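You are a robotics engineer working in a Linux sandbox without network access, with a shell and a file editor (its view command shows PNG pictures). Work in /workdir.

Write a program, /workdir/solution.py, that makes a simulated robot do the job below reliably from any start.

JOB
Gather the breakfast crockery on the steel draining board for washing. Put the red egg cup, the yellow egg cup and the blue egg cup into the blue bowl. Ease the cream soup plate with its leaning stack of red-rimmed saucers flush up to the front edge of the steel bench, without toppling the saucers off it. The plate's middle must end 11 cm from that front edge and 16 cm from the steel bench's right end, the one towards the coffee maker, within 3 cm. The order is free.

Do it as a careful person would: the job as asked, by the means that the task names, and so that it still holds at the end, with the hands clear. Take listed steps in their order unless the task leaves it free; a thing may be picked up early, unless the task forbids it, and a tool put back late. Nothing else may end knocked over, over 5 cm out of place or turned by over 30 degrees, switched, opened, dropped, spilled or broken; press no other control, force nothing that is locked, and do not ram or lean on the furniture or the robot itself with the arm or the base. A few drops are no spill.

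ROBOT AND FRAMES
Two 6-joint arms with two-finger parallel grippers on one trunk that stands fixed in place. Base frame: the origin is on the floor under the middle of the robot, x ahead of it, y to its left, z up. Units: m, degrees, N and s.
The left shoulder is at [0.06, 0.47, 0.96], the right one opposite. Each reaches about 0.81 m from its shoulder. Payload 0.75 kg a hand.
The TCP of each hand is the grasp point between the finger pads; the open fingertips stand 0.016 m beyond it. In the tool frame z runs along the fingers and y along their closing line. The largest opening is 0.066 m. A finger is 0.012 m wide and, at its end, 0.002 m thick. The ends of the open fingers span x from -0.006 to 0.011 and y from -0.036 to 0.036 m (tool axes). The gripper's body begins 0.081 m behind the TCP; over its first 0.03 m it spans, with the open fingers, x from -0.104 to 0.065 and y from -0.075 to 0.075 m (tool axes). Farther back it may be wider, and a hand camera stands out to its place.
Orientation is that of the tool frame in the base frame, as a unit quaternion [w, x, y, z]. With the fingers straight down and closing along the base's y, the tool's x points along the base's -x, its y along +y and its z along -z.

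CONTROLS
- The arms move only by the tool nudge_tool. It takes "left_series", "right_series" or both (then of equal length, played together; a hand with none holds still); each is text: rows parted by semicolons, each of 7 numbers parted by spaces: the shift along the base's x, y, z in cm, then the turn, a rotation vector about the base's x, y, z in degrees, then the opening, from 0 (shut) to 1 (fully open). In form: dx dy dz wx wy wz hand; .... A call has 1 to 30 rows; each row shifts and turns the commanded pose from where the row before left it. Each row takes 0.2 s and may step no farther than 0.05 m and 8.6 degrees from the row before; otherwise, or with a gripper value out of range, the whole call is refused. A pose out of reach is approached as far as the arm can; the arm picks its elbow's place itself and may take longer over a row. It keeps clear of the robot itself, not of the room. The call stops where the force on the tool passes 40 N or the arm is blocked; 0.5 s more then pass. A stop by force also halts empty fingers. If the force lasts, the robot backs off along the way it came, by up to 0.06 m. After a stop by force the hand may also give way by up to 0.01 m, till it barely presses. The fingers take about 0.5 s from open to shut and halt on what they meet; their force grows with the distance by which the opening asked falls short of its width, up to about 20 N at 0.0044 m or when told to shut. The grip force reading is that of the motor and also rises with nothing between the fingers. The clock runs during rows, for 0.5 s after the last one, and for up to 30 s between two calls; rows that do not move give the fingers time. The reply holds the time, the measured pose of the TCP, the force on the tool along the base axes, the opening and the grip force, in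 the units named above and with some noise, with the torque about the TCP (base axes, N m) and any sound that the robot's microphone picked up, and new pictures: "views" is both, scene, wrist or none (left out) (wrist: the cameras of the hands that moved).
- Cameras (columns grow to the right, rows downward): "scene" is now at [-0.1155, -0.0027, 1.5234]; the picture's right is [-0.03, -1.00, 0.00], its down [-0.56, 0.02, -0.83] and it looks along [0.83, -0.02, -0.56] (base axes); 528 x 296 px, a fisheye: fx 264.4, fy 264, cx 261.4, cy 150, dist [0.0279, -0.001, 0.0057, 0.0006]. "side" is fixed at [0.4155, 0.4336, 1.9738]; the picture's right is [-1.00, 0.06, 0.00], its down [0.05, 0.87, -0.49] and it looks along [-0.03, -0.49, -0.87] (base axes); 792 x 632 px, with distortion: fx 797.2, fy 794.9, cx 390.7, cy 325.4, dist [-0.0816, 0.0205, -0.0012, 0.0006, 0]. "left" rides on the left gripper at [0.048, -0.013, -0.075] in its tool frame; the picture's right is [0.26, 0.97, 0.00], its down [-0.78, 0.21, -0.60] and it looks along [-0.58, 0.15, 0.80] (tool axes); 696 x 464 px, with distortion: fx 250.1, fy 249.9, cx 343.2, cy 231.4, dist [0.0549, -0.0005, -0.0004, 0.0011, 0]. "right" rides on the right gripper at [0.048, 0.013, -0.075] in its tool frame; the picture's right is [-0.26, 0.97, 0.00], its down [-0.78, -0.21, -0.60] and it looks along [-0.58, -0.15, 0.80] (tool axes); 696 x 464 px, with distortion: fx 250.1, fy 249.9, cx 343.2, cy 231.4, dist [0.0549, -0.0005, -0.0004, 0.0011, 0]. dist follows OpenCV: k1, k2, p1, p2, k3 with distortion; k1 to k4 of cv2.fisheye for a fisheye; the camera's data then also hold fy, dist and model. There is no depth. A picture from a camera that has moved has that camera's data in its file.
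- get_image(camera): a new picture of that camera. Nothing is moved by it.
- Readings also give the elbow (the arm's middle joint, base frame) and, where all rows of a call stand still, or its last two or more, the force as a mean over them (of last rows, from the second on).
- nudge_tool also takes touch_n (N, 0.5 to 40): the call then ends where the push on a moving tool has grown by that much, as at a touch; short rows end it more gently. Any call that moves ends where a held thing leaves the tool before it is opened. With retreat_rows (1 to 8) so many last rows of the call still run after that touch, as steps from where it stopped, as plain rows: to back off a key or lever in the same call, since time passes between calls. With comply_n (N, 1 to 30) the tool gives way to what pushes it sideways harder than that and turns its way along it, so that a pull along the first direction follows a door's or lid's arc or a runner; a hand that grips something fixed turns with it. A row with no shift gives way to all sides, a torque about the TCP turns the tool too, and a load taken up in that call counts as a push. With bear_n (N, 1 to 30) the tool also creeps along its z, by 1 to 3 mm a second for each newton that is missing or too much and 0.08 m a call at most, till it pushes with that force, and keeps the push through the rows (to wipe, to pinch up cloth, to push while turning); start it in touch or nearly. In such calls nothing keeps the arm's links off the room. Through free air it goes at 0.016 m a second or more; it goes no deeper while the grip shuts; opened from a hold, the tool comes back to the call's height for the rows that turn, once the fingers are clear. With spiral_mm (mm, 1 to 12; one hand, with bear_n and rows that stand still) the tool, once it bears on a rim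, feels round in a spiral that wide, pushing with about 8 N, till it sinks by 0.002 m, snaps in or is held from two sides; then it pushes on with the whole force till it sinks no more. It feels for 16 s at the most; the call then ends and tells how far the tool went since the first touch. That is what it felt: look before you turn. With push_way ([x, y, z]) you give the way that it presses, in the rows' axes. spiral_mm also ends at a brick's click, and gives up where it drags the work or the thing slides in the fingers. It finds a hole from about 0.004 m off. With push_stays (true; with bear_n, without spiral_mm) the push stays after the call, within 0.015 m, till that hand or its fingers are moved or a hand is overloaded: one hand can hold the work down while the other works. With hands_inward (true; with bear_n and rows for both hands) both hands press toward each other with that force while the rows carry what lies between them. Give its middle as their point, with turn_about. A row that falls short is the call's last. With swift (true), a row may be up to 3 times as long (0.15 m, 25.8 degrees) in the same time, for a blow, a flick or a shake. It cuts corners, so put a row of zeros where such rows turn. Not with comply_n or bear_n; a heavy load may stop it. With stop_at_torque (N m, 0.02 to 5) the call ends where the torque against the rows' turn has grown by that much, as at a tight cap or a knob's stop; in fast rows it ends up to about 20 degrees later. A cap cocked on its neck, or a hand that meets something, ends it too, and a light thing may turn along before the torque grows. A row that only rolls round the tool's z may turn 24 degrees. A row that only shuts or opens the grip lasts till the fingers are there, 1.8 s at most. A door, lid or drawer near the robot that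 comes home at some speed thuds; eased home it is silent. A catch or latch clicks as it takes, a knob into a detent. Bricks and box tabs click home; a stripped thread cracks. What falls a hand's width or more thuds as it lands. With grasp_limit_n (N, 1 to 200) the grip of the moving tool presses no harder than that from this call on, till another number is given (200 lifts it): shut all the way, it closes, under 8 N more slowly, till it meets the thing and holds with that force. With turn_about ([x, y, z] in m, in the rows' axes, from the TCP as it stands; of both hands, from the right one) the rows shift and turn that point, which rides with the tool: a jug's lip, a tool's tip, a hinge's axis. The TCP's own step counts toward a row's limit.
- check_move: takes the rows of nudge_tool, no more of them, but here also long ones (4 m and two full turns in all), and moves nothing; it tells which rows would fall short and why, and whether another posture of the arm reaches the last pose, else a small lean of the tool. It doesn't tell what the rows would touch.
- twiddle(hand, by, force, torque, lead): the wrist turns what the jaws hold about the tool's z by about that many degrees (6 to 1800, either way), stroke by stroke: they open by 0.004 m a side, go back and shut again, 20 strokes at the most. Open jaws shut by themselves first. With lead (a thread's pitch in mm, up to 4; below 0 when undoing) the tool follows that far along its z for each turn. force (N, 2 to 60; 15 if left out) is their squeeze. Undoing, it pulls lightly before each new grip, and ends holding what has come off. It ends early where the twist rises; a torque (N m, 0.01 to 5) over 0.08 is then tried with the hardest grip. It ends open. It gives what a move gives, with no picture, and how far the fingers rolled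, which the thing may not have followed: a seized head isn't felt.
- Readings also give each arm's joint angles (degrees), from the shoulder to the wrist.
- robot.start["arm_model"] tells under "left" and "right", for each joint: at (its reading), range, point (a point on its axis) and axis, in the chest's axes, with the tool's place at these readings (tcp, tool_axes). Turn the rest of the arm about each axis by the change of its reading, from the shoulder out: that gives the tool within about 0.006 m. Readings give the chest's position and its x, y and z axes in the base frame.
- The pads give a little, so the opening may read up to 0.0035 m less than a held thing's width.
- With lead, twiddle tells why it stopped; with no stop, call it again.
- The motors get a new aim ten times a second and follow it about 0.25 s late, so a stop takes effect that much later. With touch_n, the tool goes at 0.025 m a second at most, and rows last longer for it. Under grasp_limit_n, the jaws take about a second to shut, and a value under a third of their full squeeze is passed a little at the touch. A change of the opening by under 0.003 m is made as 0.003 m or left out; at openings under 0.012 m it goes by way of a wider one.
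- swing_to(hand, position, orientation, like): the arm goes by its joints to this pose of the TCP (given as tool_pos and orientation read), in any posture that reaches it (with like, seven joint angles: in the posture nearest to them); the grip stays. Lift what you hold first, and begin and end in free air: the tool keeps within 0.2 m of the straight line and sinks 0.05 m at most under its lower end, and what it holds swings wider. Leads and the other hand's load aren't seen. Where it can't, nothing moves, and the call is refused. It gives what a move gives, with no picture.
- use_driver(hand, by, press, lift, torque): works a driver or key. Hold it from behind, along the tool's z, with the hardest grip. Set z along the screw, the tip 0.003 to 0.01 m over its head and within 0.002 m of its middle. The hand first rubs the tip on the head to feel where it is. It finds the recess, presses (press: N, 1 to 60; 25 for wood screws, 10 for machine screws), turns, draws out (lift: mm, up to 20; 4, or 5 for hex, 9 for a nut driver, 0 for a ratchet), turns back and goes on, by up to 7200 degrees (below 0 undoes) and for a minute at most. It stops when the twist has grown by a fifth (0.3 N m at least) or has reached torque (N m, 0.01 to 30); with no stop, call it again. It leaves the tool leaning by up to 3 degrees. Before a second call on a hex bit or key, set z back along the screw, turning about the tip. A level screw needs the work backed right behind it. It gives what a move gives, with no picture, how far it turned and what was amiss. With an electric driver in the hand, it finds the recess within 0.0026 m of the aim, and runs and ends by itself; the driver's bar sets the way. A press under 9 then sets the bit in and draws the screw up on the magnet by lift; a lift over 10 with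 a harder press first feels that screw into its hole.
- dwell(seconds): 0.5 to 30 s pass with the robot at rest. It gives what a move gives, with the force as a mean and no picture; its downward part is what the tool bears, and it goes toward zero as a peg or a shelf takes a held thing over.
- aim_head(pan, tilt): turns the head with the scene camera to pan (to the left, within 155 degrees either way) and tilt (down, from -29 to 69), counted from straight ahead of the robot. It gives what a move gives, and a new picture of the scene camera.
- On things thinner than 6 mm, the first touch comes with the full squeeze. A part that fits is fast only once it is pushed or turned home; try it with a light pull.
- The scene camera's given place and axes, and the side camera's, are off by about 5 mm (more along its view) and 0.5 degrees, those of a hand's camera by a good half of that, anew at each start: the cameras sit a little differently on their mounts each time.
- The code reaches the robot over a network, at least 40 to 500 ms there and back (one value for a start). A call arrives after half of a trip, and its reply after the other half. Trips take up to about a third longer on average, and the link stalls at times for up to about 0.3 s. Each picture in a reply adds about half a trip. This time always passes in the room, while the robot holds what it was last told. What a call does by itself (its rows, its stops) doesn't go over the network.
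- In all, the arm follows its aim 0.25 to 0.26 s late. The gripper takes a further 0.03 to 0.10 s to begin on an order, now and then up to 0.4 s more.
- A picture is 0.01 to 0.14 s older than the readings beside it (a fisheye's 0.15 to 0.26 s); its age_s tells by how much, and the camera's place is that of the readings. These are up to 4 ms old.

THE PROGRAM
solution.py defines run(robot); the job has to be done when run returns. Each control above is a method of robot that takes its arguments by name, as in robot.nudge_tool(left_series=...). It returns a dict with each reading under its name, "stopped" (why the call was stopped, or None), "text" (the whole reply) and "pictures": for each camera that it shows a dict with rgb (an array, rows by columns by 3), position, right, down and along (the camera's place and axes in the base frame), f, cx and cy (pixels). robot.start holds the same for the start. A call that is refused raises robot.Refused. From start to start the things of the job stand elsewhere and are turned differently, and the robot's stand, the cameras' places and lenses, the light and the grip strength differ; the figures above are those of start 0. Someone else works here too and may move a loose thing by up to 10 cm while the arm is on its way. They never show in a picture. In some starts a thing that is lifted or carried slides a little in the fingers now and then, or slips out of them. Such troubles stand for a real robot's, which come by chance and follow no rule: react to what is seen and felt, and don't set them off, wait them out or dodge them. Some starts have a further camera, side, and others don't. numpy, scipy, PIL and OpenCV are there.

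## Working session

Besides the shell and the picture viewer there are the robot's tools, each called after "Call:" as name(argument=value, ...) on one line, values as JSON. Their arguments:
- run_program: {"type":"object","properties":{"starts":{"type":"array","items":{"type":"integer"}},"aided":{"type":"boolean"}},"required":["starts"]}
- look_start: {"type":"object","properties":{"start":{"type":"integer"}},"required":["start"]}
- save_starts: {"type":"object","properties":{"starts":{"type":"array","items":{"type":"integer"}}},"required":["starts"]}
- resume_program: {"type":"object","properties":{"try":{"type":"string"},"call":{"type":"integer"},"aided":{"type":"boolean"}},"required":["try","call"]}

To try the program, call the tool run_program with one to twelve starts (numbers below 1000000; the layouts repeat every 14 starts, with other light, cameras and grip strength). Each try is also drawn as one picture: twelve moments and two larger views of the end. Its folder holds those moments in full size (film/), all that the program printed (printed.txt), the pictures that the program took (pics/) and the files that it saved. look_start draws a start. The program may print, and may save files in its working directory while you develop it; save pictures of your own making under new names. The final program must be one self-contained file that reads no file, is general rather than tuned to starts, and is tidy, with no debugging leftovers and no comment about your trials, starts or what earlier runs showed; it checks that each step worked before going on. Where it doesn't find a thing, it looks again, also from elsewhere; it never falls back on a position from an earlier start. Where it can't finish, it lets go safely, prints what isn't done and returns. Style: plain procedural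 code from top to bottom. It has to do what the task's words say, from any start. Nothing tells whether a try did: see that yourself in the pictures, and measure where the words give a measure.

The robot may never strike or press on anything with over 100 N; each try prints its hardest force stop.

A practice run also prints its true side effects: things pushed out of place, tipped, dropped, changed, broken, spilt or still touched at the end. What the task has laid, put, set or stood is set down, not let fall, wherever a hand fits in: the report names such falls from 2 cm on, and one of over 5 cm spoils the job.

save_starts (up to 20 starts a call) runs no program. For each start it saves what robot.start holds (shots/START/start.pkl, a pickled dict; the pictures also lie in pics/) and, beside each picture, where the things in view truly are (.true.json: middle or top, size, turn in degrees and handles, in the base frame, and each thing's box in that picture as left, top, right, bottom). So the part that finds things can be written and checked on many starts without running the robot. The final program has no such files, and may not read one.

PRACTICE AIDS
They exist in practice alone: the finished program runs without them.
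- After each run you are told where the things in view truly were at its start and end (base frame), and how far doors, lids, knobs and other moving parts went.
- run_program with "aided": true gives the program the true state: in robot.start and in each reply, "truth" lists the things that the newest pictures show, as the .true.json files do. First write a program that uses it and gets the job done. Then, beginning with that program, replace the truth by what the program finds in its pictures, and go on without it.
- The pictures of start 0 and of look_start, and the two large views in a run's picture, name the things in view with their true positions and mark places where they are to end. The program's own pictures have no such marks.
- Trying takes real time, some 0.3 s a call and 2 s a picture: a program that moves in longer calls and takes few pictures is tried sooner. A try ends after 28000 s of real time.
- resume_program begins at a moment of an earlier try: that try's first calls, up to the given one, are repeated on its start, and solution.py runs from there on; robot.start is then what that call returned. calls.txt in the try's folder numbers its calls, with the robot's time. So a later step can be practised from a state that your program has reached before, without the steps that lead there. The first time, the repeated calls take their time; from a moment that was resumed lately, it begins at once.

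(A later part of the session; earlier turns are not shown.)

```bash
cd /workdir/dev; cat p_see.py
```

```text
# ---------------------------------------------------------------- vision

CUP_TOP, CUP_FOOT, CUP_HEIGHT, CUP_WALL = 0.0225, 0.0195, 0.040, 0.0034
# A ring is an edge in the pattern: its radius, its depth under the rim, and a weight, above 0 if paler inside.
BOWL = SimpleNamespace(name="bowl", radius=0.069, height=0.063, outside="blue", rings=[(0.0660, 0.0, 1.0)])
PLATE = SimpleNamespace(name="plate", radius=0.105, height=0.040, outside=None,
                        rings=[(0.105, 0.0, 1.0), (0.097, 0.003, -0.5), (0.0905, 0.0075, 0.5)])
FINGER_EDGES = np.array([[[0.0058, 0.0358, 0.016], [0.013, 0.046, -0.015]],
                         [[0.0058, 0.033, 0.016], [-0.004, 0.033, 0.016]],
                         [[-0.004, 0.033, 0.016], [-0.0161, 0.0356, -0.030]]])
FINGER_BODY = np.array([0.003, 0.038, -0.005])
FILLING_DEPTH = 0.019
HUES = {"red": 2.0, "yellow": 50.0, "blue": 222.0}
SATURATIONS = {"red": (0.25, 0.5), "yellow": (0.3, 0.55), "blue": (0.08, 0.3)}


def unit(vectors):
    return vectors / np.maximum(np.linalg.norm(vectors, axis=-1, keepdims=True), 1e-9)


def ramp(values, low, high):
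    return np.clip((values - low) / (high - low), 0.0, 1.0)


def project(picture, points):
    """Pixels of base-frame points; those behind the camera land far outside the picture."""
    local = (points - picture["position"]) @ np.array([picture["right"], picture["down"], picture["along"]]).T
    depth, k = np.maximum(local[..., 2], 1e-3), picture["dist"]
    x, y = local[..., 0] / depth, local[..., 1] / depth
    r2 = x * x + y * y + 1e-12
    if picture["model"] == "fisheye":
        angle = np.arctan(np.sqrt(r2))
        scale = angle * np.polyval([k[3], k[2], k[1], k[0], 1.0], angle ** 2) / np.sqrt(r2)
        x, y = x * scale, y * scale
    else:
        r2 = np.minimum(r2, 4.0)
        scale = np.polyval([k[4], k[1], k[0], 1.0], r2)
        x, y = (x * scale + 2 * k[2] * x * y + k[3] * (r2 + 2 * x * x),
                y * scale + 2 * k[3] * x * y + k[2] * (r2 + 2 * y * y))
    pixels = np.stack([picture["f"] * x + picture["cx"], picture["fy"] * y + picture["cy"]], axis=-1)
    return np.where(local[..., 2:] > 1e-3, np.clip(pixels, -9000, 9000), -9000)


def sample(image, pixels):
    count = pixels.size // 2
    maps = np.pad(pixels.reshape(count, 2).astype(np.float32), ((0, -count % 256), (0, 0))).reshape(-1, 256, 2)
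    values = cv2.remap(image, maps, None, cv2.INTER_LINEAR, borderMode=cv2.BORDER_REPLICATE)
    return values.reshape(maps.size // 2, -1)[:count].reshape(pixels.shape[:-1] + image.shape[2:])


def in_view(picture, pixels):
    rows, columns = picture["rgb"].shape[:2]
    return (pixels >= 2).all(axis=-1) & (pixels[..., 0] < columns - 2) & (pixels[..., 1] < rows - 2)


def smooth(picture):
    return cv2.GaussianBlur(picture["rgb"].astype(np.float32), (0, 0), 0.7)


def colour_map(picture, colour):
    """From 0 to 1, how much each pixel has the colour of that egg cup."""
    hue, saturation, value = cv2.split(cv2.cvtColor(smooth(picture), cv2.COLOR_RGB2HSV))
    off = np.abs((hue - HUES[colour] + 180) % 360 - 180)
    return ramp(off, 24, 12) * ramp(saturation, *SATURATIONS[colour]) * ramp(value * saturation, 4, 14)


def cross_axes(axis):
    first = unit(np.cross(axis, [0.37, 0.91, 0.19]))
    return first, np.cross(axis, first)


def circles(centres, axes, radius, count=48):
    """Points and tangents of one circle for each centre and axis."""
    first, second = (v[:, None] for v in cross_axes(axes))
    angle = np.linspace(0, 2 * np.pi, count, endpoint=False)[:, None]
    return (centres[:, None] + radius * (first * np.cos(angle) + second * np.sin(angle)),
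            second * np.cos(angle) - first * np.sin(angle))


def cup_outlines(eye, centres, axes):
    """Points and tangents of the outline of a cup, for each centre and axis (foot to mouth)."""
    sight = eye - centres
    above = (sight * axes).sum(axis=1, keepdims=True)
    aside = sight - above * axes
    near = unit(aside)[:, None]
    side = np.cross(axes[:, None], near)
    flare = (CUP_TOP - CUP_FOOT) / CUP_HEIGHT
    cone = (CUP_TOP + CUP_FOOT) / 2 + flare * above
    graze = np.arccos(np.clip(cone / np.linalg.norm(aside, axis=1, keepdims=True), -0.999, 0.999))
    arc, run = (np.arange(16) + 0.5) / 8 - 1, (np.arange(6) + 0.5) / 6 - 0.5
    front, back = graze * arc, np.pi + (np.pi - graze) * arc
    end = np.where(above > 0, 0.5, -0.5) * np.ones(16)
    angle = np.hstack([back, front, graze * np.ones(6), -graze * np.ones(6)])[..., None]
    level = np.hstack([end, -end, np.tile(run, (len(centres), 2))])[..., None] * CUP_HEIGHT
    outward = near * np.cos(angle) + side * np.sin(angle)
    points = centres[:, None] + level * axes[:, None] + ((CUP_TOP + CUP_FOOT) / 2 + flare * level) * outward
    tangents = side * np.cos(angle) - near * np.sin(angle)
    tangents[:, 32:] = axes[:, None] + flare * outward[:, 32:]
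    return points, tangents


def across_edge(picture, centres, points, tangents, gap):
    """Pixels just inside and just outside an outline, and which of them are in the picture."""
    pixels = project(picture, points)
    normal = unit(project(picture, points + 5e-4 * tangents) - pixels)[..., ::-1] * [1, -1]
    inward = project(picture, points + 0.05 * (centres - points)) - pixels
    normal *= np.sign((normal * inward).sum(axis=-1, keepdims=True))
    return pixels + gap * normal, pixels - gap * normal, in_view(picture, pixels)


def best_fit(score, seeds, spread, gaps):
    """Climb from the best seeds to the parameters that score highest, judging ever finer edges."""
    random = np.random.default_rng(0)
    crowd, spread = np.asarray(seeds, float), np.asarray(spread, float)
    for gap in gaps:
        marks = np.concatenate([score(part, gap) for part in np.array_split(crowd, len(crowd) // 3000 + 1)])
        order = np.argsort(-marks)[:12]
        leaders = crowd[order]
        crowd = np.vstack([leaders, np.repeat(leaders, 40, axis=0)
                           + spread * random.normal(size=(40 * len(leaders), len(spread)))])
        spread = spread * 0.72
    return leaders[0], marks[order[0]]


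def grid(*ranges):
    return np.stack(np.meshgrid(*ranges, indexing="ij"), axis=-1).reshape(-1, len(ranges))


def span(middle, half, step):
    return middle + np.arange(-round(half / step), round(half / step) + 1) * step


def tipped(poses):
    """Axes that are tipped from upright by the vectors in columns 3 and 4."""
    return Rotation.from_rotvec(np.column_stack([-poses[:, 4], poses[:, 3], np.zeros(len(poses))])).apply(UP)


def contrast(inner, outer):
    return np.linalg.norm(inner - outer, axis=-1) / (np.linalg.norm(inner + outer, axis=-1) / 2 + 25)


def brighter(first, second):
    return np.maximum(np.tanh(2.5 * np.log((first[..., :3].sum(axis=-1) + 40) / (second[..., :3].sum(axis=-1) + 40))), 0)


def cup_scorer(picture, colour):
    """Scores cup poses (centre, tip) by edges along the outline and the mouth with the colour inside."""
    tint = colour_map(picture, colour)
    image = np.dstack([smooth(picture), tint])

    def score(poses, gap):
        centres, axes = poses[:, :3], tipped(poses)
        points, tangents = cup_outlines(picture["position"], centres, axes)
        inner, outer, shown = across_edge(picture, centres[:, None], points, tangents, gap)
        inner, outer = sample(image, inner), sample(image, outer)
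        edge = np.tanh(2.5 * contrast(inner[..., :3], outer[..., :3]))
        edge *= np.maximum(1 - outer[..., 3], brighter(inner, outer))
        leak = (outer[..., 3] * ramp(edge, 0.3, 0.1)).mean(axis=1)
        inside = sample(tint, project(picture, points + 0.15 * (centres[:, None] - points)))
        outline = (shown * edge * (inside + inner[..., 3]) / 2).mean(axis=1)
        mouths = centres + axes * CUP_HEIGHT / 2
        inner, outer, shown = across_edge(picture, mouths[:, None], *circles(mouths, axes, CUP_TOP - CUP_WALL, 24), gap)
        inner, outer = sample(image, inner), sample(image, outer)
        facing = ((picture["position"] - mouths) * axes).sum(axis=1) > 0
        mouth = facing * (shown * outer[..., 3] * brighter(outer, inner)).mean(axis=1)
        filled = sample(tint, project(picture, (points + centres[:, None]) / 2)).mean(axis=1)
        return (outline + 0.5 * mouth) * (0.3 + 0.7 * filled) * (1 - leak)

    return score


def dish_scorer(picture, dish, rings):
    """Scores poses (rim's centre, tip) of a dish by the edges along its rings."""
    image = np.log(smooth(picture)[..., 0] + 12)
    tint = colour_map(picture, dish.outside) if dish.outside else np.zeros_like(image)

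    def score(poses, gap):
        axes, total = tipped(poses), 0.0
        for radius, depth, weight in rings:
            centres = poses[:, :3] - depth * axes
            inner, outer, shown = across_edge(picture, centres[:, None], *circles(centres, axes, radius), gap)
            edge = np.tanh(1.5 * (sample(image, inner) - sample(image, outer)))
            if dish.outside:
                edge *= (1 - sample(tint, inner)) * (0.3 + 0.7 * sample(tint, outer))
            total = total + weight * (shown * edge).sum(axis=1) / np.maximum(shown.sum(axis=1), 30)
        return total

    return score


def top_view(picture, origin, yaw, ahead, left):
    """Log brightness of the bench's plane on a grid along and across the heading yaw."""
    points = origin + ahead[:, None, None] * heading(yaw) + left[None, :, None] * heading(yaw + 90)
    pixels = project(picture, points)
    return np.where(in_view(picture, pixels), np.log(sample(smooth(picture), pixels).mean(axis=-1) + 8), np.nan)


def find_corner(picture):
    """The bench's front right corner and the yaw of its depth direction, or None."""
    origin, ahead, front = BENCH_Z * UP, np.arange(0.10, 0.60, 0.001), (0.0, None, None)
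    for yaw in span(0, 10, 0.5):
        view = top_view(picture, origin, yaw, ahead, np.arange(-0.15, 0.35, 0.005))
        rise = np.quantile(np.nan_to_num(view[:-10] - view[10:]), 0.3, axis=1)
        strong = np.flatnonzero(rise > 0.13)
        if len(strong):
            first = max(strong[-1] - 12, 0)
            peak = first + np.argmax(rise[first:strong[-1] + 1])
            front = max(front, (ahead[peak] + 0.05 * rise[peak], ahead[peak], yaw))
    if front[1] is None:
        return None
    _, depth, yaw = front
    left = np.arange(-0.65, 0.10, 0.001)
    view = top_view(picture, origin, yaw, depth + np.arange(0.08, 0.36, 0.005), left)
    profile = np.median(np.nan_to_num(view, nan=np.nanmedian(view)), axis=0)
    places = np.arange(60, len(left) - 30)
    board, gap, steel = (np.array([profile[k + a:k + b].mean() for k in places])
                         for a, b in ((-55, -40), (-24, -8), (0, 25)))
    marks = np.minimum(board - gap, 3 * (steel - gap)) + 0.3 * (board - steel)
    if marks.max() < 0.4:
        return None
    around = places[np.argmax(marks)] + np.arange(-10, 11)
    end = left[around[np.argmax(profile[around + 4] - profile[around - 4])]]
    return origin + (depth - 0.005) * heading(yaw) + (end + 0.007) * heading(yaw + 90), yaw


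def upright(centres):
    return np.column_stack([centres, np.zeros((len(centres), 2))])


def far_bowl_scorer(picture):
    """Scores places of the bowl's rim by the pale inside under its far half and the blue wall under its near half."""
    light, tint = smooth(picture), colour_map(picture, "blue")

    def score(poses, gap):
        rims, axes = poses[:, :3], tipped(poses)
        points, tangents = circles(rims, axes, BOWL.radius - 0.003)
        outward = unit(points - rims[:, None])
        near = (outward * unit((picture["position"] - rims) * [1, 1, 0])[:, None]).sum(axis=-1) > 0.1
        inner, outer, shown = across_edge(picture, rims[:, None], points, tangents, gap)
        pale = (1 - sample(tint, inner)) * shown
        edge = pale * np.where(near, sample(tint, outer), brighter(sample(light, inner), sample(light, outer)))
        wall = near * sample(tint, project(picture, points - 0.003 * outward - 0.022 * UP))
        return edge.mean(axis=1) * (0.1 + 0.9 * wall.sum(axis=1) / near.sum(axis=1))

    return score


def dish_from_afar(picture, dish, places):
    """The centre of a dish's rim in the scene picture and its score, searched over these places."""
    score = far_bowl_scorer(picture) if dish is BOWL else dish_scorer(picture, dish, dish.rings[:1])
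    pose, mark = best_fit(score, upright(places + dish.height * UP), [0.003, 0.003, 0, 0, 0], [1.8, 1.5, 1.3, 1.3, 1.3])
    return pose[:3], mark


def cup_from_afar(picture, colour, places):
    """The centre of a cup in the scene picture and its score, searched over these places."""
    pose, mark = best_fit(cup_scorer(picture, colour), upright(places + CUP_HEIGHT / 2 * UP),
                          [0.003, 0.003, 0, 0, 0], [1.8, 1.5, 1.3, 1.3])
    return pose[:3], mark


def dish_from_close(picture, dish, guess, reach):
    """The pose of a dish's rim in a hand's picture and its score, within reach of the guess."""
    step = max(0.003, reach / 24)
    seeds = upright(grid(span(guess[0], reach, step), span(guess[1], reach, step), span(guess[2], 0.012, 0.004)))
    return best_fit(dish_scorer(picture, dish, dish.rings), seeds, [0.002, 0.002, 0.002, 0.03, 0.03],
                    [1300 * step, 4, 3, 3, 2, 2, 2, 2])


def cup_from_close(picture, colour, centres, tips):
    """The pose of a cup in a hand's picture and its score, searched over these centres and tips."""
    pixels = project(picture, centres)
    centres = centres[in_view(picture, pixels) & (sample(colour_map(picture, colour), pixels) > 0.3)]
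    if not len(centres):
        return np.zeros(5), 0.0
    seeds = np.vstack([upright(centres) + [0, 0, 0, *tip] for tip in tips])
    seeds = np.random.default_rng(0).permutation(seeds)[:9000]
    score = cup_scorer(picture, colour)
    pose, _ = best_fit(score, seeds, [0.003, 0.003, 0.003, 0.06, 0.06], [5, 4, 3, 3, 2, 2])
    return best_fit(score, [pose], [0.001, 0.001, 0.001, 0.04, 0.04], [2, 2, 1.5, 1.5, 1.5, 1.5])


def camera_offset(picture, position, tool):
    """By how much a hand's camera sits off its given place (tool axes), from the outline of the open fingers."""
    image = smooth(picture)
    share = np.linspace(0.08, 0.92, 12)[:, None]
    edges = [(start * side, end * side) for side in (np.ones(3), np.array([1, -1, 1])) for start, end in FINGER_EDGES]
    points = np.vstack([start + share * (end - start) for start, end in edges]) @ tool.T + position
    tangents = unit(np.repeat([end - start for start, end in edges], len(share), axis=0)) @ tool.T
    bodies = np.repeat([FINGER_BODY, FINGER_BODY * [1, -1, 1]], len(points) // 2, axis=0) @ tool.T + position

    def score(offsets, gap):
        shifts = (offsets @ tool.T)[:, None]
        inner, outer, _ = across_edge(picture, bodies - shifts, points - shifts, tangents, gap)
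        inner, outer = sample(image, inner), sample(image, outer)
        return (np.tanh(2.5 * contrast(inner, outer)) + brighter(outer, inner)).mean(axis=1) / 2

    return best_fit(score, grid(*[span(0, 0.014, 0.002)] * 3), [0.001] * 3, [4, 3, 2, 2, 1.5, 1.5, 1.5])[0]


def patches_in_bowl(picture, colour, rim):
    """Where that cup's colour shows through the bowl's mouth, as points from the rim's centre at a cup's height."""
    offsets = grid(span(0, 0.06, 0.003), span(0, 0.06, 0.003), [-FILLING_DEPTH])
    sight = picture["position"] - rim - offsets
    crossing = offsets + sight * FILLING_DEPTH / sight[:, 2:]
    offsets = offsets[np.linalg.norm(crossing, axis=1) < BOWL.radius - 0.009]
    return offsets[sample(colour_map(picture, colour), project(picture, rim + offsets)) > 0.8]
```

```bash
cd /workdir/dev; cat p_job.py
```

```text
# ---------------------------------------------------------------- finding things

def flat(vectors):
    return np.linalg.norm(vectors[..., :2], axis=-1)


def at_height(point, z):
    return np.array([point[0], point[1], z])


def on_bench(job, depth, left):
    """Places given by their distances from the bench's front edge and right end."""
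    return job.corner + np.multiply.outer(depth, heading(job.yaw)) + np.multiply.outer(left, heading(job.yaw + 90))


def take_picture(job, camera):
    return job.robot.get_image(camera=camera)["pictures"][camera]


def look(job, hand):
    """A picture of a hand's camera with its place corrected; the first ones with open fingers calibrate it."""
    arm, picture = job.arms[hand], take_picture(job, hand)
    position, tool = tool_pose(job, hand)
    if len(arm.backdrops) < 6 and job.now[hand + "_grip_width"] > 0.065 and position[2] > BENCH_Z + 0.07:
        arm.backdrops.append(picture["rgb"])
        arm.camera_offset = camera_offset(dict(picture, rgb=np.max(arm.backdrops, axis=0)), position, tool)
    return dict(picture, position=picture["position"] + tool @ arm.camera_offset)


def missing_cups(job):
    return [colour for colour in HUES if colour not in job.cups and colour not in job.gathered]


def read_scene(job, picture):
    """Note where the bench's corner, the plate, the bowl and the cups are. False if a dish or the bench is not seen."""
    found = find_corner(picture)
    if found is None:
        return False
    job.corner, job.yaw = found
    places = on_bench(job, *grid(np.arange(0.015, 0.44, 0.006), np.arange(0.015, 0.50, 0.006)).T)
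    for dish in (PLATE, BOWL):
        rim, mark = dish_from_afar(picture, dish, places)
        if mark < 0.25:
            return False
        job.rims[dish.name] = rim
        places = places[flat(places - rim) > dish.radius + 0.008]
    job.cups = {}
    for colour in HUES:
        vacant = np.any([flat(places - place) < 0.03 for place in job.vacant[colour]] + [flat(places) < 0], axis=0)
        centre, mark = cup_from_afar(picture, colour, places[~vacant])
        if mark > (0.55 if colour in job.gathered else 0.3):
            job.cups[colour] = centre
            job.gathered.discard(colour)
    return True


def survey(job):
    """With both arms out of the way, look the bench over, from several aims of the head if need be."""
    for hand in PARKING:
        park(job, hand)
    seen = False
    for pan, tilt in HEAD_AIMS:
        job.now = job.robot.aim_head(pan=pan, tilt=tilt)
        seen = read_scene(job, take_picture(job, "scene")) or seen
        if seen and not missing_cups(job):
            break
    if not seen:
        raise Setback("the bench with the plate and the bowl is not to be seen")


def sight_dish(job, picture, dish):
    """Update the place of a dish from a hand's picture; returns how far off it was."""
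    guess = job.rims[dish.name]
    fits = [dish_from_close(picture, dish, at_height(guess, BENCH_Z + dish.height), reach) for reach in (0.036, 0.13)]
    rim, mark = max(fits, key=lambda fit: fit[1])
    if mark < 0.2:
        raise Setback("the %s is not where it was" % dish.name)
    job.rims[dish.name] = rim
    return flat(rim - guess)


def sight_cup(job, picture, colour, guess, reach):
    """Update the place of a cup, standing or lying, within reach of the guess. Returns its axis, or None."""
    centres = grid(span(guess[0], reach, 0.004), span(guess[1], reach, 0.004), BENCH_Z + np.arange(0.004, 0.06, 0.004))
    on_plate = flat(centres - job.rims["plate"]) < PLATE.radius - 0.01
    centres = centres[np.where(on_plate, centres[:, 2] > BENCH_Z + 0.026, centres[:, 2] < BENCH_Z + 0.038)]
    centres = centres[flat(centres - job.rims["bowl"]) > BOWL.radius - 0.01]
    pose, mark = cup_from_close(picture, colour, centres)
    if mark < 0.7:
        lying = [np.pi / 2 * heading(yaw)[:2] for yaw in range(0, 360, 30)]
        pose, mark = max((pose, mark), cup_from_close(picture, colour, centres, lying), key=lambda fit: fit[1])
    if mark < 0.45 or flat(pose[:3] - job.rims["bowl"]) < BOWL.radius - 0.02:
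        return None
    job.cups[colour] = pose[:3]
    return tipped(pose[None])[0]


def sight_load(job, hand, picture):
    """Update how the held cup sits in the fingers."""
    load = job.arms[hand].load
    position, tool = tool_pose(job, hand)
    centres = position + tool @ load.centre + grid(*[span(0, 0.016, 0.004)] * 3)
    axis = tool @ load.axis
    tips = np.arccos(np.clip(axis[2], -1, 1)) * unit(axis[:2]) + grid(*[span(0, 0.3, 0.3)] * 2)
    pose, mark = cup_from_close(picture, load.colour, centres, tips)
    if mark > 0.35:
        load.centre, load.axis = (pose[:3] - position) @ tool, tipped(pose[None])[0] @ tool


def sight_filling(job, picture, colours):
    """Note which of these cups are in the bowl, and how they stand: centres from the rim's centre, and axes."""
    rim = job.rims["bowl"]
    offsets = grid(span(0, 0.052, 0.004), span(0, 0.052, 0.004), span(0.004, 0.028, 0.004))
    job.filling = []
    for colour in colours:
        pose, mark = cup_from_close(picture, colour, rim + offsets[flat(offsets) < 0.052], scorer=mouth_scorer)
        axis = tipped(pose[None])[0]
        centre = pose[:3] - CUP_HEIGHT / 2 * axis - rim
        if mark > 0.5 and flat(centre) < 0.055:
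            job.filling.append((centre, axis))
            job.gathered.add(colour)
        elif shows_in_bowl(picture, colour, rim):
            job.gathered.add(colour)


def sight_hooked_plate(job, hand, pull, reach):
    """Update the plate's place from close by; returns the degrees by which it leans towards pull."""
    picture, side = look(job, hand), np.cross(UP, pull)
    pivot = PLATE_FOOT * pull - PLATE.height * UP
    shifts = grid(span(0, reach, 0.003), span(0, reach, 0.003), [0.0])
    seeds = [upright(job.rims["plate"] + pivot - turn(lean * side) @ pivot + shifts) + [0, 0, 0, *lean * pull[:2]]
             for lean in np.radians(np.arange(-6, 24, 3))]
    pose, mark = best_fit(dish_scorer(picture, PLATE, PLATE.rings), np.vstack(seeds),
                          [0.0015, 0.0015, 0.001, 0.015, 0.015], [5, 4, 3, 3, 2, 2, 2])
    if mark < 0.35:
        raise Setback("the plate is not where it was")
    job.rims["plate"] = pose[:3]
    return np.degrees(pose[3:] @ pull[:2])


# ---------------------------------------------------------------- planning

def nearest_hand(job, point):
    return min(job.arms, key=lambda hand: flat(point - job.arms[hand].shoulder))


def easy_tilt(arm, position):
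    """The least tilt of the fingers with which the arm gets there without stretching out."""
    for tilt in range(15, 45, 5):
        if overreach(arm, position, attitude(bearing(arm, position), tilt)) < -0.035:
            return tilt
    return 45


def obstacles(job, without=None):
    """What stands on and beside the board, as upright cylinders: centre of the top and radius."""
    standing = [(job.rims[dish.name], dish.radius) for dish in (PLATE, BOWL)]
    standing += [(centre + CUP_HEIGHT / 2 * UP, CUP_TOP) for colour, centre in job.cups.items() if colour != without]
    return standing + [(on_bench(job, *COFFEE_MAKER[:2]) + UP, COFFEE_MAKER[2])]


def clearance(standing, position, tool):
    """The least gap between the open hand and the obstacles."""
    spheres = np.vstack([HAND_SPHERES, HAND_SPHERES * [1, -1, 1, 1]])
    centres = position + spheres[:, :3] @ tool.T
    return min((np.maximum(flat(centres - top) - radius, centres[:, 2] - top[2]) - spheres[:, 3]).min()
               for top, radius in standing)


def grip_point(centre, axis):
    """Where the TCP takes a cup: just under the top of a standing one, near the axis of a lying one."""
    return centre + UP * (GRIP_DEPTH if abs(axis[2]) > 0.7 else 0.006)


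def grasp_attitude(job, hand, colour, axis, wanted_tilt):
    """Yaw and tilt for gripping that cup: in reach, clear of other things and near the wanted tilt."""
    arm, standing, options = job.arms[hand], obstacles(job, colour), []
    grip = grip_point(job.cups[colour], axis)
    straight = bearing(arm, grip)
    yaws = span(straight, 60, 10) if abs(axis[2]) > 0.7 else yaw_of(axis) + np.arange(0, 360, 90)
    for yaw in yaws:
        aside = abs((yaw - straight + 180) % 360 - 180)
        for tilt in range(0, 50, 5):
            tool = attitude(yaw, tilt)
            stretch = overreach(arm, grip, tool)
            if stretch < -0.008 and aside < 100:
                lengthwise = abs(axis @ tool[:, 1]) > 0.7
                cost = (abs(tilt - wanted_tilt) / 10 + aside / 30 + 3 * lengthwise + 60 * max(0.0, stretch + 0.035)
                        + 500 * max(0.0, 0.012 - clearance(standing, grip, tool)))
                options.append((cost, yaw, tilt))
    if not options:
        raise Setback("the %s egg cup is out of reach" % colour)
    return min(options)[1:]


def free_place(job):
    """A place on the board with room around it that both arms reach well."""
    places = on_bench(job, *grid(np.arange(0.07, 0.20, 0.01), np.arange(0.08, 0.37, 0.01)).T)
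    room = np.min([flat(places - top) - radius for top, radius in obstacles(job)], axis=0)
    reach = np.max([flat(places - arm.shoulder) for arm in job.arms.values()], axis=0)
    return places[np.argmax(4 * np.minimum(room, 0.08) - reach)]


def resting_heights(job, spots, shape):
    """For each spot, the height over the rim at which a body of these points meets the bowl or a cup in it."""
    points = spots[:, None] + shape
    floor = -np.interp(flat(points), *BOWL_WALL)
    for centre, axis in job.filling:
        for along in (-0.5, 0.0, 0.5):
            middle = centre + along * CUP_HEIGHT * axis
            top = middle[2] + CUP_TOP * flat(axis)
            floor = np.where(flat(points - middle) < CUP_TOP, np.maximum(floor, top), floor)
    return (floor - shape[:, 2]).max(axis=1)


def spot_in_bowl(job, hand, tool):
    """Where the TCP should let go, so that the cup sits deep in the bowl and leaves room for the others."""
    arm, rim = job.arms[hand], job.rims["bowl"]
    offset, axis = tool @ arm.load.centre, tool @ arm.load.axis
    ends = [(-0.5, CUP_FOOT), (-0.5, CUP_FOOT / 2), (0.5, CUP_TOP)]
    shape = [circles(along * CUP_HEIGHT * axis[None], axis[None], radius, 20)[0][0] for along, radius in ends]
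    fingertips = grid([-0.005, 0.005], [-0.028, 0.028], [FINGERTIP]) @ tool.T - offset
    spots = grid(span(0, 0.04, 0.002), span(0, 0.04, 0.002), [0.0])
    spots = spots[flat(spots) < 0.04]
    spots[:, 2] = resting_heights(job, spots, np.vstack(shape + [fingertips]))
    wanted = SLOT_RADIUS * heading(bearing(arm, rim) + SLOTS[len(job.gathered)])
    positions = rim + spots - offset
    cost = spots[:, 2] + 1.2 * flat(spots - wanted) + 5 * np.maximum(overreach(arm, positions, tool) + 0.004, 0)
    return positions[np.argmin(cost)]


def plate_way(job):
    """The shift that takes the plate to its goal."""
    return at_height(on_bench(job, *PLATE_GOAL) - job.rims["plate"], 0.0)


def hook_attitude(arm, hook, pull):
    """Fingers with their thin side between wall and saucers, pointing inward as far as the arm's reach allows."""
    outward, inward = bearing(arm, hook), yaw_of(-pull)
    roll = -np.pi / 2 if np.sin(np.radians(outward - inward)) > 0 else np.pi / 2
    for extra in np.radians(np.arange(0, 50, 5)):
        tool = turn(extra * heading(outward - 90)) @ attitude(inward, HOOK_TILT) @ turn(roll * UP)
        if overreach(arm, hook, tool) < -0.03:
            break
    return tool


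# ---------------------------------------------------------------- handling the cups

def rise(job, hand):
    """Up to carrying height, drawing back a little."""
    position = tool_pose(job, hand)[0]
    if position[2] < CARRY_Z - 0.01:
        back = heading(bearing(job.arms[hand], position))
        move(job, hand, position + (CARRY_Z - position[2]) * (UP - 0.3 * back), step=0.015)


def travel(job, hand, position, tool):
    rise(job, hand)
    move(job, hand, position, tool)


def park(job, hand):
    if np.linalg.norm(tool_pose(job, hand)[0] - PARKING[hand]) > 0.03:
        travel(job, hand, PARKING[hand], attitude(bearing(job.arms[hand], PARKING[hand]), 0))


def look_down_on(job, hand, place, height):
    """A picture from the open hand above that place."""
    arm = job.arms[hand]
    yaw, tilt = bearing(arm, place), easy_tilt(arm, place)
    travel(job, hand, at_height(place, height) - 0.002 * tilt * heading(yaw), attitude(yaw, tilt))
    set_opening(job, hand, FULL_OPENING)
    return look(job, hand)


def inspect_bowl(job, colours):
    picture = look_down_on(job, nearest_hand(job, job.rims["bowl"]), job.rims["bowl"], CARRY_Z + 0.05)
    sight_dish(job, picture, BOWL)
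    sight_filling(job, picture, colours)


def search_cups(job):
    """Look for the cups that the head does not see with the hands' cameras: in the bowl, then over the board."""
    inspect_bowl(job, [colour for colour in HUES if colour not in job.cups])
    for depth, left in SEARCH_PLACES:
        place = on_bench(job, depth, left)
        hand = nearest_hand(job, place)
        if missing_cups(job):
            park(job, "left" if hand == "right" else "right")
            picture = look_down_on(job, hand, place, CARRY_Z + 0.08)
            for colour in missing_cups(job):
                sight_cup(job, picture, colour, place, 0.2)
    for hand in PARKING:
        park(job, hand)


def pick_cup(job, hand, colour, wanted_tilt):
    """Close in on a cup in stages, looking at each, then grip it."""
    set_opening(job, hand, FULL_OPENING)
    stage, axis = 0, UP
    for _ in range(12):
        centre = job.cups[colour]
        if stage < 2:
            yaw, tilt = grasp_attitude(job, hand, colour, axis, wanted_tilt)
        target = grip_point(centre, axis) + APPROACH[stage] * (UP - 0.5 * heading(yaw))
        if stage == 0:
            travel(job, hand, target, attitude(yaw, tilt))
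        else:
            move(job, hand, target, attitude(yaw, tilt), step=0.012, within=0.003)
        planned, axis = axis, sight_cup(job, look(job, hand), colour, centre, 0.128)
        if axis is None:
            job.vacant[colour].append(centre)
            raise Setback("the %s egg cup is not where it was" % colour)
        position, tool = tool_pose(job, hand)
        if stage == 2 and np.abs(grip_point(job.cups[colour], axis) - position).max() < 0.004:
            break
        moved = flat(job.cups[colour] - centre) > (0.04 if stage == 0 else 0.015) or abs(planned @ axis) < 0.8
        stage = 0 if moved else min(stage + 1, 2)
    else:
        raise Setback("the fingers do not come to lie around the %s egg cup" % colour)
    if not 0.033 < set_opening(job, hand, 0.0) < 0.05:
        set_opening(job, hand, FULL_OPENING)
        raise Setback("the fingers missed the %s egg cup" % colour)
    centre = job.cups.pop(colour)
    job.arms[hand].load = SimpleNamespace(colour=colour, level=centre[2], tool=tool, axis=axis @ tool,
                                          centre=(centre - position) @ tool * [1, 0, 1])


def let_go(job, hand):
    job.arms[hand].load = None
    set_opening(job, hand, job.now[hand + "_grip_width"] + 0.012)
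    rise(job, hand)


def set_on_bench(job, hand):
    """Set the held cup on a free place of the board, tilted as it was picked up."""
    arm, place = job.arms[hand], free_place(job)
    yaw = bearing(arm, place)
    tool = attitude(yaw, np.degrees(np.arccos(np.clip(-arm.load.tool[2, 2], -1, 1))))
    travel(job, hand, at_height(place, CARRY_Z - 0.01) - 0.02 * heading(yaw), tool)
    sight_load(job, hand, look(job, hand))
    move(job, hand, at_height(place, arm.load.level) - tool @ arm.load.centre, tool, step=0.008, within=0.003)
    let_go(job, hand)


def set_in_bowl(job, hand):
    """Carry the held cup over the bowl, lower it in stages beside the others, let go and see that it is in."""
    arm, colour, stage = job.arms[hand], job.arms[hand].load.colour, 0
    for _ in range(12):
        if stage == 0:
            rim = job.rims["bowl"]
            yaw = bearing(arm, rim)
            tool = attitude(yaw, easy_tilt(arm, rim))
            travel(job, hand, at_height(rim, CARRY_Z + 0.01) - 0.03 * heading(yaw), tool)
        else:
            target = spot_in_bowl(job, hand, tool)
            above = CARRY_Z - target[2] if stage == 1 else 0.003
            move(job, hand, target + above * (UP - 0.15 * heading(yaw)), tool, step=0.008, within=0.0035)
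        picture = look(job, hand)
        stage = 0 if sight_dish(job, picture, BOWL) > 0.025 else stage + 1
        if stage == 3:
            break
        sight_load(job, hand, picture)
    else:
        raise Setback("the bowl does not keep its place")
    let_go(job, hand)
    inspect_bowl(job, sorted(job.gathered) + [colour])


def gather_cup(job):
    """Put the next cup into the bowl, or within reach of the arm that serves the bowl."""
    server = nearest_hand(job, job.rims["bowl"])
    colour = min(job.cups, key=lambda name: flat(job.cups[name] - job.arms[server].shoulder))
    if flat(job.cups[colour] - job.arms[server].shoulder) < PICKING_REACH:
        pick_cup(job, server, colour, easy_tilt(job.arms[server], job.rims["bowl"]))
        set_in_bowl(job, server)
    else:
        helper = nearest_hand(job, job.cups[colour])
        pick_cup(job, helper, colour, 20)
        set_on_bench(job, helper)


# ---------------------------------------------------------------- handling the plate

def fingertip(job, hand):
    position, tool = tool_pose(job, hand)
    return position + FINGERTIP * tool[:, 2]


def hook_plate(job, hand, way):
    """Lower the shut fingertips between the plate's wall and the saucers. Returns the goal as the hand sees it."""
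    pull = unit(way)
    hook = job.rims["plate"] + HOOK_RADIUS * pull
    tool = hook_attitude(job.arms[hand], hook, pull)
    set_opening(job, hand, FULL_OPENING)
    travel(job, hand, at_height(hook, CARRY_Z + 0.01) + 0.02 * pull, tool)
    if sight_dish(job, look(job, hand), PLATE) > 0.04:
        raise Setback("the plate has been moved")
    set_opening(job, hand, 0.0)
    for above in (0.035, 0.012, 0.0):
        hook = job.rims["plate"] + HOOK_RADIUS * pull
        move(job, hand, hook + above * UP - FINGERTIP * tool[:, 2], tool, step=0.005, within=0.005)
        if sight_dish(job, look(job, hand), PLATE) > 0.012:
            raise Setback("the plate has been moved")
    goal = job.rims["plate"] + way
    for _ in range(30):
        if fingertip(job, hand)[2] < goal[2] - HOOK_DEPTH + 0.002:
            return goal
        send_rows(job, hand, [[0, 0, -0.1, 0, 0, 0, 0]] * 2)
    raise Setback("the fingertips do not get down into the plate")


def slide_plate(job):
    """Draw the plate along the board by its inner wall, in short steps, watching that it follows and stays level."""
    way = plate_way(job)
    hand, pull = nearest_hand(job, job.rims["plate"] + way / 2), unit(way)
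    goal = hook_plate(job, hand, way)
    tool, depth, bias = tool_pose(job, hand)[1], goal[2] - HOOK_DEPTH, -0.003
    level = sight_hooked_plate(job, hand, pull, 0.012)
    for count in range(25):
        rest = at_height(goal - job.rims["plate"], 0.0)
        if rest @ pull < 0.004:
            break
        shift = unit(rest + 0.03 * pull) * min(0.008 + 0.004 * count, 0.02, rest @ pull)
        tip = at_height(fingertip(job, hand) + shift, depth + bias)
        move(job, hand, tip - FINGERTIP * tool[:, 2], tool, step=0.004, within=np.inf)
        job.rims["plate"] = job.rims["plate"] + shift
        lean = sight_hooked_plate(job, hand, pull, 0.018) - level
        if lean > 6 or flat(fingertip(job, hand) - job.rims["plate"]) > HOOK_RADIUS + 0.018:
            break
        bias = np.clip(bias + 0.6 * (depth - fingertip(job, hand)[2]), -0.009, 0.004)
    move(job, hand, tool_pose(job, hand)[0] + 0.03 * UP, step=0.006, within=np.inf)


# ---------------------------------------------------------------- the job

def recover(job):
    """Set down what is held, and lift the hands clear."""
    for hand, arm in job.arms.items():
        if arm.load:
            set_on_bench(job, hand)
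        rise(job, hand)


def run(robot):
    job = SimpleNamespace(robot=robot, now=robot.start, arms={hand: read_arm(robot.start, hand) for hand in PARKING},
                          rims={}, cups={}, gathered=set(), filling=[], vacant={colour: [] for colour in HUES})
    searches, plate_placed = 0, False
    for _ in range(ROUNDS):
        try:
            recover(job)
            survey(job)
            plate_placed = flat(plate_way(job)) < PLATE_TOLERANCE
            if missing_cups(job) and searches < SEARCHES:
                searches += 1
                search_cups(job)
            if job.cups:
                gather_cup(job)
            elif not plate_placed:
                slide_plate(job)
            else:
                break
        except Setback as setback:
            print("Setback:", setback)
    recover(job)
    for hand in PARKING:
        park(job, hand)
```

```bash
cd /workdir/dev; cat hook.py; cat c.sh; cat v.sh; cat show.py
```

```text
# ---- development hooks
import pickle as _pk
np.set_printoptions(precision=0, suppress=True, linewidth=200)
_LOG = []; _T = {}; _V = open('verbose.txt', 'w')
def _say(*a): print(*a, file=_V, flush=True)
def _r(v): return (np.asarray(v, float) * 1000).round().astype(int)
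def take_picture(job, camera):
    r = job.robot.get_image(camera=camera); p = r['pictures'][camera]
    _T['t'] = r.get('truth') or []; _T['n'] = len(_LOG)
    _LOG.append(dict(cam=camera, pic=p, truth=_T['t'], fits=[], now={k: v for k, v in job.now.items() if k not in ('truth', 'pictures', 'arm_model')}))
    _say('  look', _T['n'], camera, ' '.join('%s%s%s' % (t['name'][:3], _r(t['centre']), '/%d' % t['tilt'] if t.get('tilt') else '') for t in _T['t'] if t['name'] in ('egg cup', 'bowl', 'soup plate', 'saucer') ))
    return p
_look = look
def look(job, hand):
    o = job.arms[hand].camera_offset; p = _look(job, hand); _LOG[-1]['pic'] = p
    if o is not job.arms[hand].camera_offset: _say('    camera', hand, _r(job.arms[hand].camera_offset))
    return p
def _near(name, c):
    ts = [np.array(t['centre']) for t in _T['t'] if t['name'] == name]
    return _r(c - min(ts, key=lambda t: np.linalg.norm(t - c))) if ts else ''
_cfc = cup_from_close
def cup_from_close(picture, colour, centres, tips=((0.0, 0.0),), scorer=cup_scorer):
    x, m = _cfc(picture, colour, centres, tips, scorer); y = x.copy()
    if scorer is not cup_scorer: y[:3] -= 0.02 * tipped(x[None])[0]
    _LOG[-1]['fits'].append(('cup', colour, y, m))
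    _say('    cup' if scorer is cup_scorer else '    mouth', colour, _r(y[:3]), np.degrees(x[3:]), '%.2f' % m, 'err', _near('egg cup', y[:3])); return x, m
_dfc = dish_from_close
def dish_from_close(picture, dish, guess, reach):
    x, m = _dfc(picture, dish, guess, reach)
    if reach > 0.1 and m < _LOG[-1]['fits'][-1][3] + 0.03: return x, m
    _LOG[-1]['fits'].append(('dish', dish.name, x, m))
    _say('    dish', dish.name, _r(x), '%.2f' % m, 'err', _near('bowl' if dish is BOWL else 'soup plate', x - UP * dish.height / 2)); return x, m
_bf = best_fit
def best_fit(*a):
    _T['fit'] = _bf(*a); return _T['fit']
_shp = sight_hooked_plate
def sight_hooked_plate(job, hand, pull, reach):
    lean = _shp(job, hand, pull, reach); d = fingertip(job, hand) - job.rims['plate']; _LOG[-1]['fits'].append(('dish', 'plate', *_T['fit']))
    _say('    hooked lean %.1f' % lean, _r(job.rims['plate']), 'mark %.2f' % _T['fit'][1], 'tip r%.1f z%.1f' % (1000 * flat(d), 1000 * d[2]), _r(fingertip(job, hand))); return lean
_cfa = cup_from_afar
def cup_from_afar(picture, colour, places):
    x, m = _cfa(picture, colour, places); _T[colour] = round(float(m), 2); return x, m
_rs = read_scene
def read_scene(job, picture):
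    ok = _rs(job, picture)
    _say('  scene', ok, _r(job.corner[:2]) if hasattr(job, 'corner') else None, {k: list(map(int, _r(v[:2]))) for k, v in {**job.rims, **job.cups}.items()}, [_T.get(c) for c in HUES], job.gathered, 'way', _r(plate_way(job)[:2]) if ok else ''); return ok
_st = stride
def stride(job, hand, position, tool, step):
    p0 = tool_pose(job, hand)[0]; ok = _st(job, hand, position, tool, step); p, R = tool_pose(job, hand)
    _say('  %s t%.0f to' % (hand[0], job.now['time']), _r(position), 'tilt%.0f' % np.degrees(np.arccos(-tool[2, 2])), 'err', _r(p - position), 'F%.0f' % np.linalg.norm(job.now[hand + '_contact_force']), 'w%.1f' % (1000 * job.now[hand + '_grip_width']), job.now['stopped'] or '', job.now.get('sound') or '')
    if job.now['stopped']: print('STOP', hand, job.now['time'], job.now['stopped'])
    return ok
def _wrap(name):
    f = globals()[name]
    def g(*a, **k):
        _say(name, *[x for x in a[1:] if isinstance(x, (str, int))])
        try: return f(*a, **k)
        except Setback as e: _say('  !!', e); raise
    globals()[name] = g
for _n in ('pick_cup', 'set_in_bowl', 'set_on_bench', 'slide_plate', 'let_go', 'search_cups'): _wrap(_n)
_run = run
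def run(robot):
    try: _run(robot)
    finally: _pk.dump(_LOG, open('log.pkl', 'wb'))
ROUNDS = 10
#!/bin/bash
# condensed log, lines a..b
sed -n "$2,$3p" /workdir/runs/$1/verbose.txt | grep -v 'to \[ 220  420\|to \[ 170 -330' | sed 's/sa\?u\[[^]]*\]\(\/[0-9]*\)\?//g;s/sou\[[^]]*\]//;s/  */ /g;s/\[ /[/g' | cut -c1-170
#!/bin/bash
# plate part of a verbose log
awk '/^slide_plate/{p=1} p' /workdir/runs/$1/verbose.txt | grep -v 'to \[ 220  420\|to \[ 170 -330' | sed 's/egg\[[^]]*\]\(\/[0-9]*\)\?//g;s/bow\[[^]]*\]//;s/  */ /g' | awk '/^ look/{printf "%s",$0; next} {print}' | cut -c1-150
import sys
exec(open('/workdir/dev/p_head.py').read()+open('/workdir/dev/p_move.py').read()+open('/workdir/dev/p_see.py').read()+open('/workdir/dev/viz.py').read())
import pickle,glob
from mont import mont
ims=[]
for a in sys.argv[3:]:
    run,ks=a.split(':'); run=run.replace('.','_start'); L=pickle.load(open(sorted(glob.glob(f'/workdir/runs/{run}/log.pkl')+glob.glob(f'/workdir/runs/{run}_*/log.pkl'))[0],'rb'))
    for k in ks.split(','):
        l=L[int(k)]; p=l['pic']; im=p['rgb'][...,::-1].copy()
        for kind,name,x,m in l['fits']:
            if kind=='cup': draw_cup(im,p,x)
            else: draw_dish(im,p,[*x,0,0][:5],0.066 if name=='bowl' else 0.105,(255,0,255))
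        im=im[30:380,130:570] if l['cam']!='scene' else cv2.resize(cv2.convertScaleAbs(im[40:215,160:380],alpha=1.8),None,fx=2,fy=2,interpolation=cv2.INTER_CUBIC)
        im=im.copy(); cv2.putText(im,f'{run}:{k}',(3,14),0,0.5,(0,255,255),1); ims.append(im)
mont(ims,int(sys.argv[1]),'/workdir/m_a.png',float(sys.argv[2]))
```

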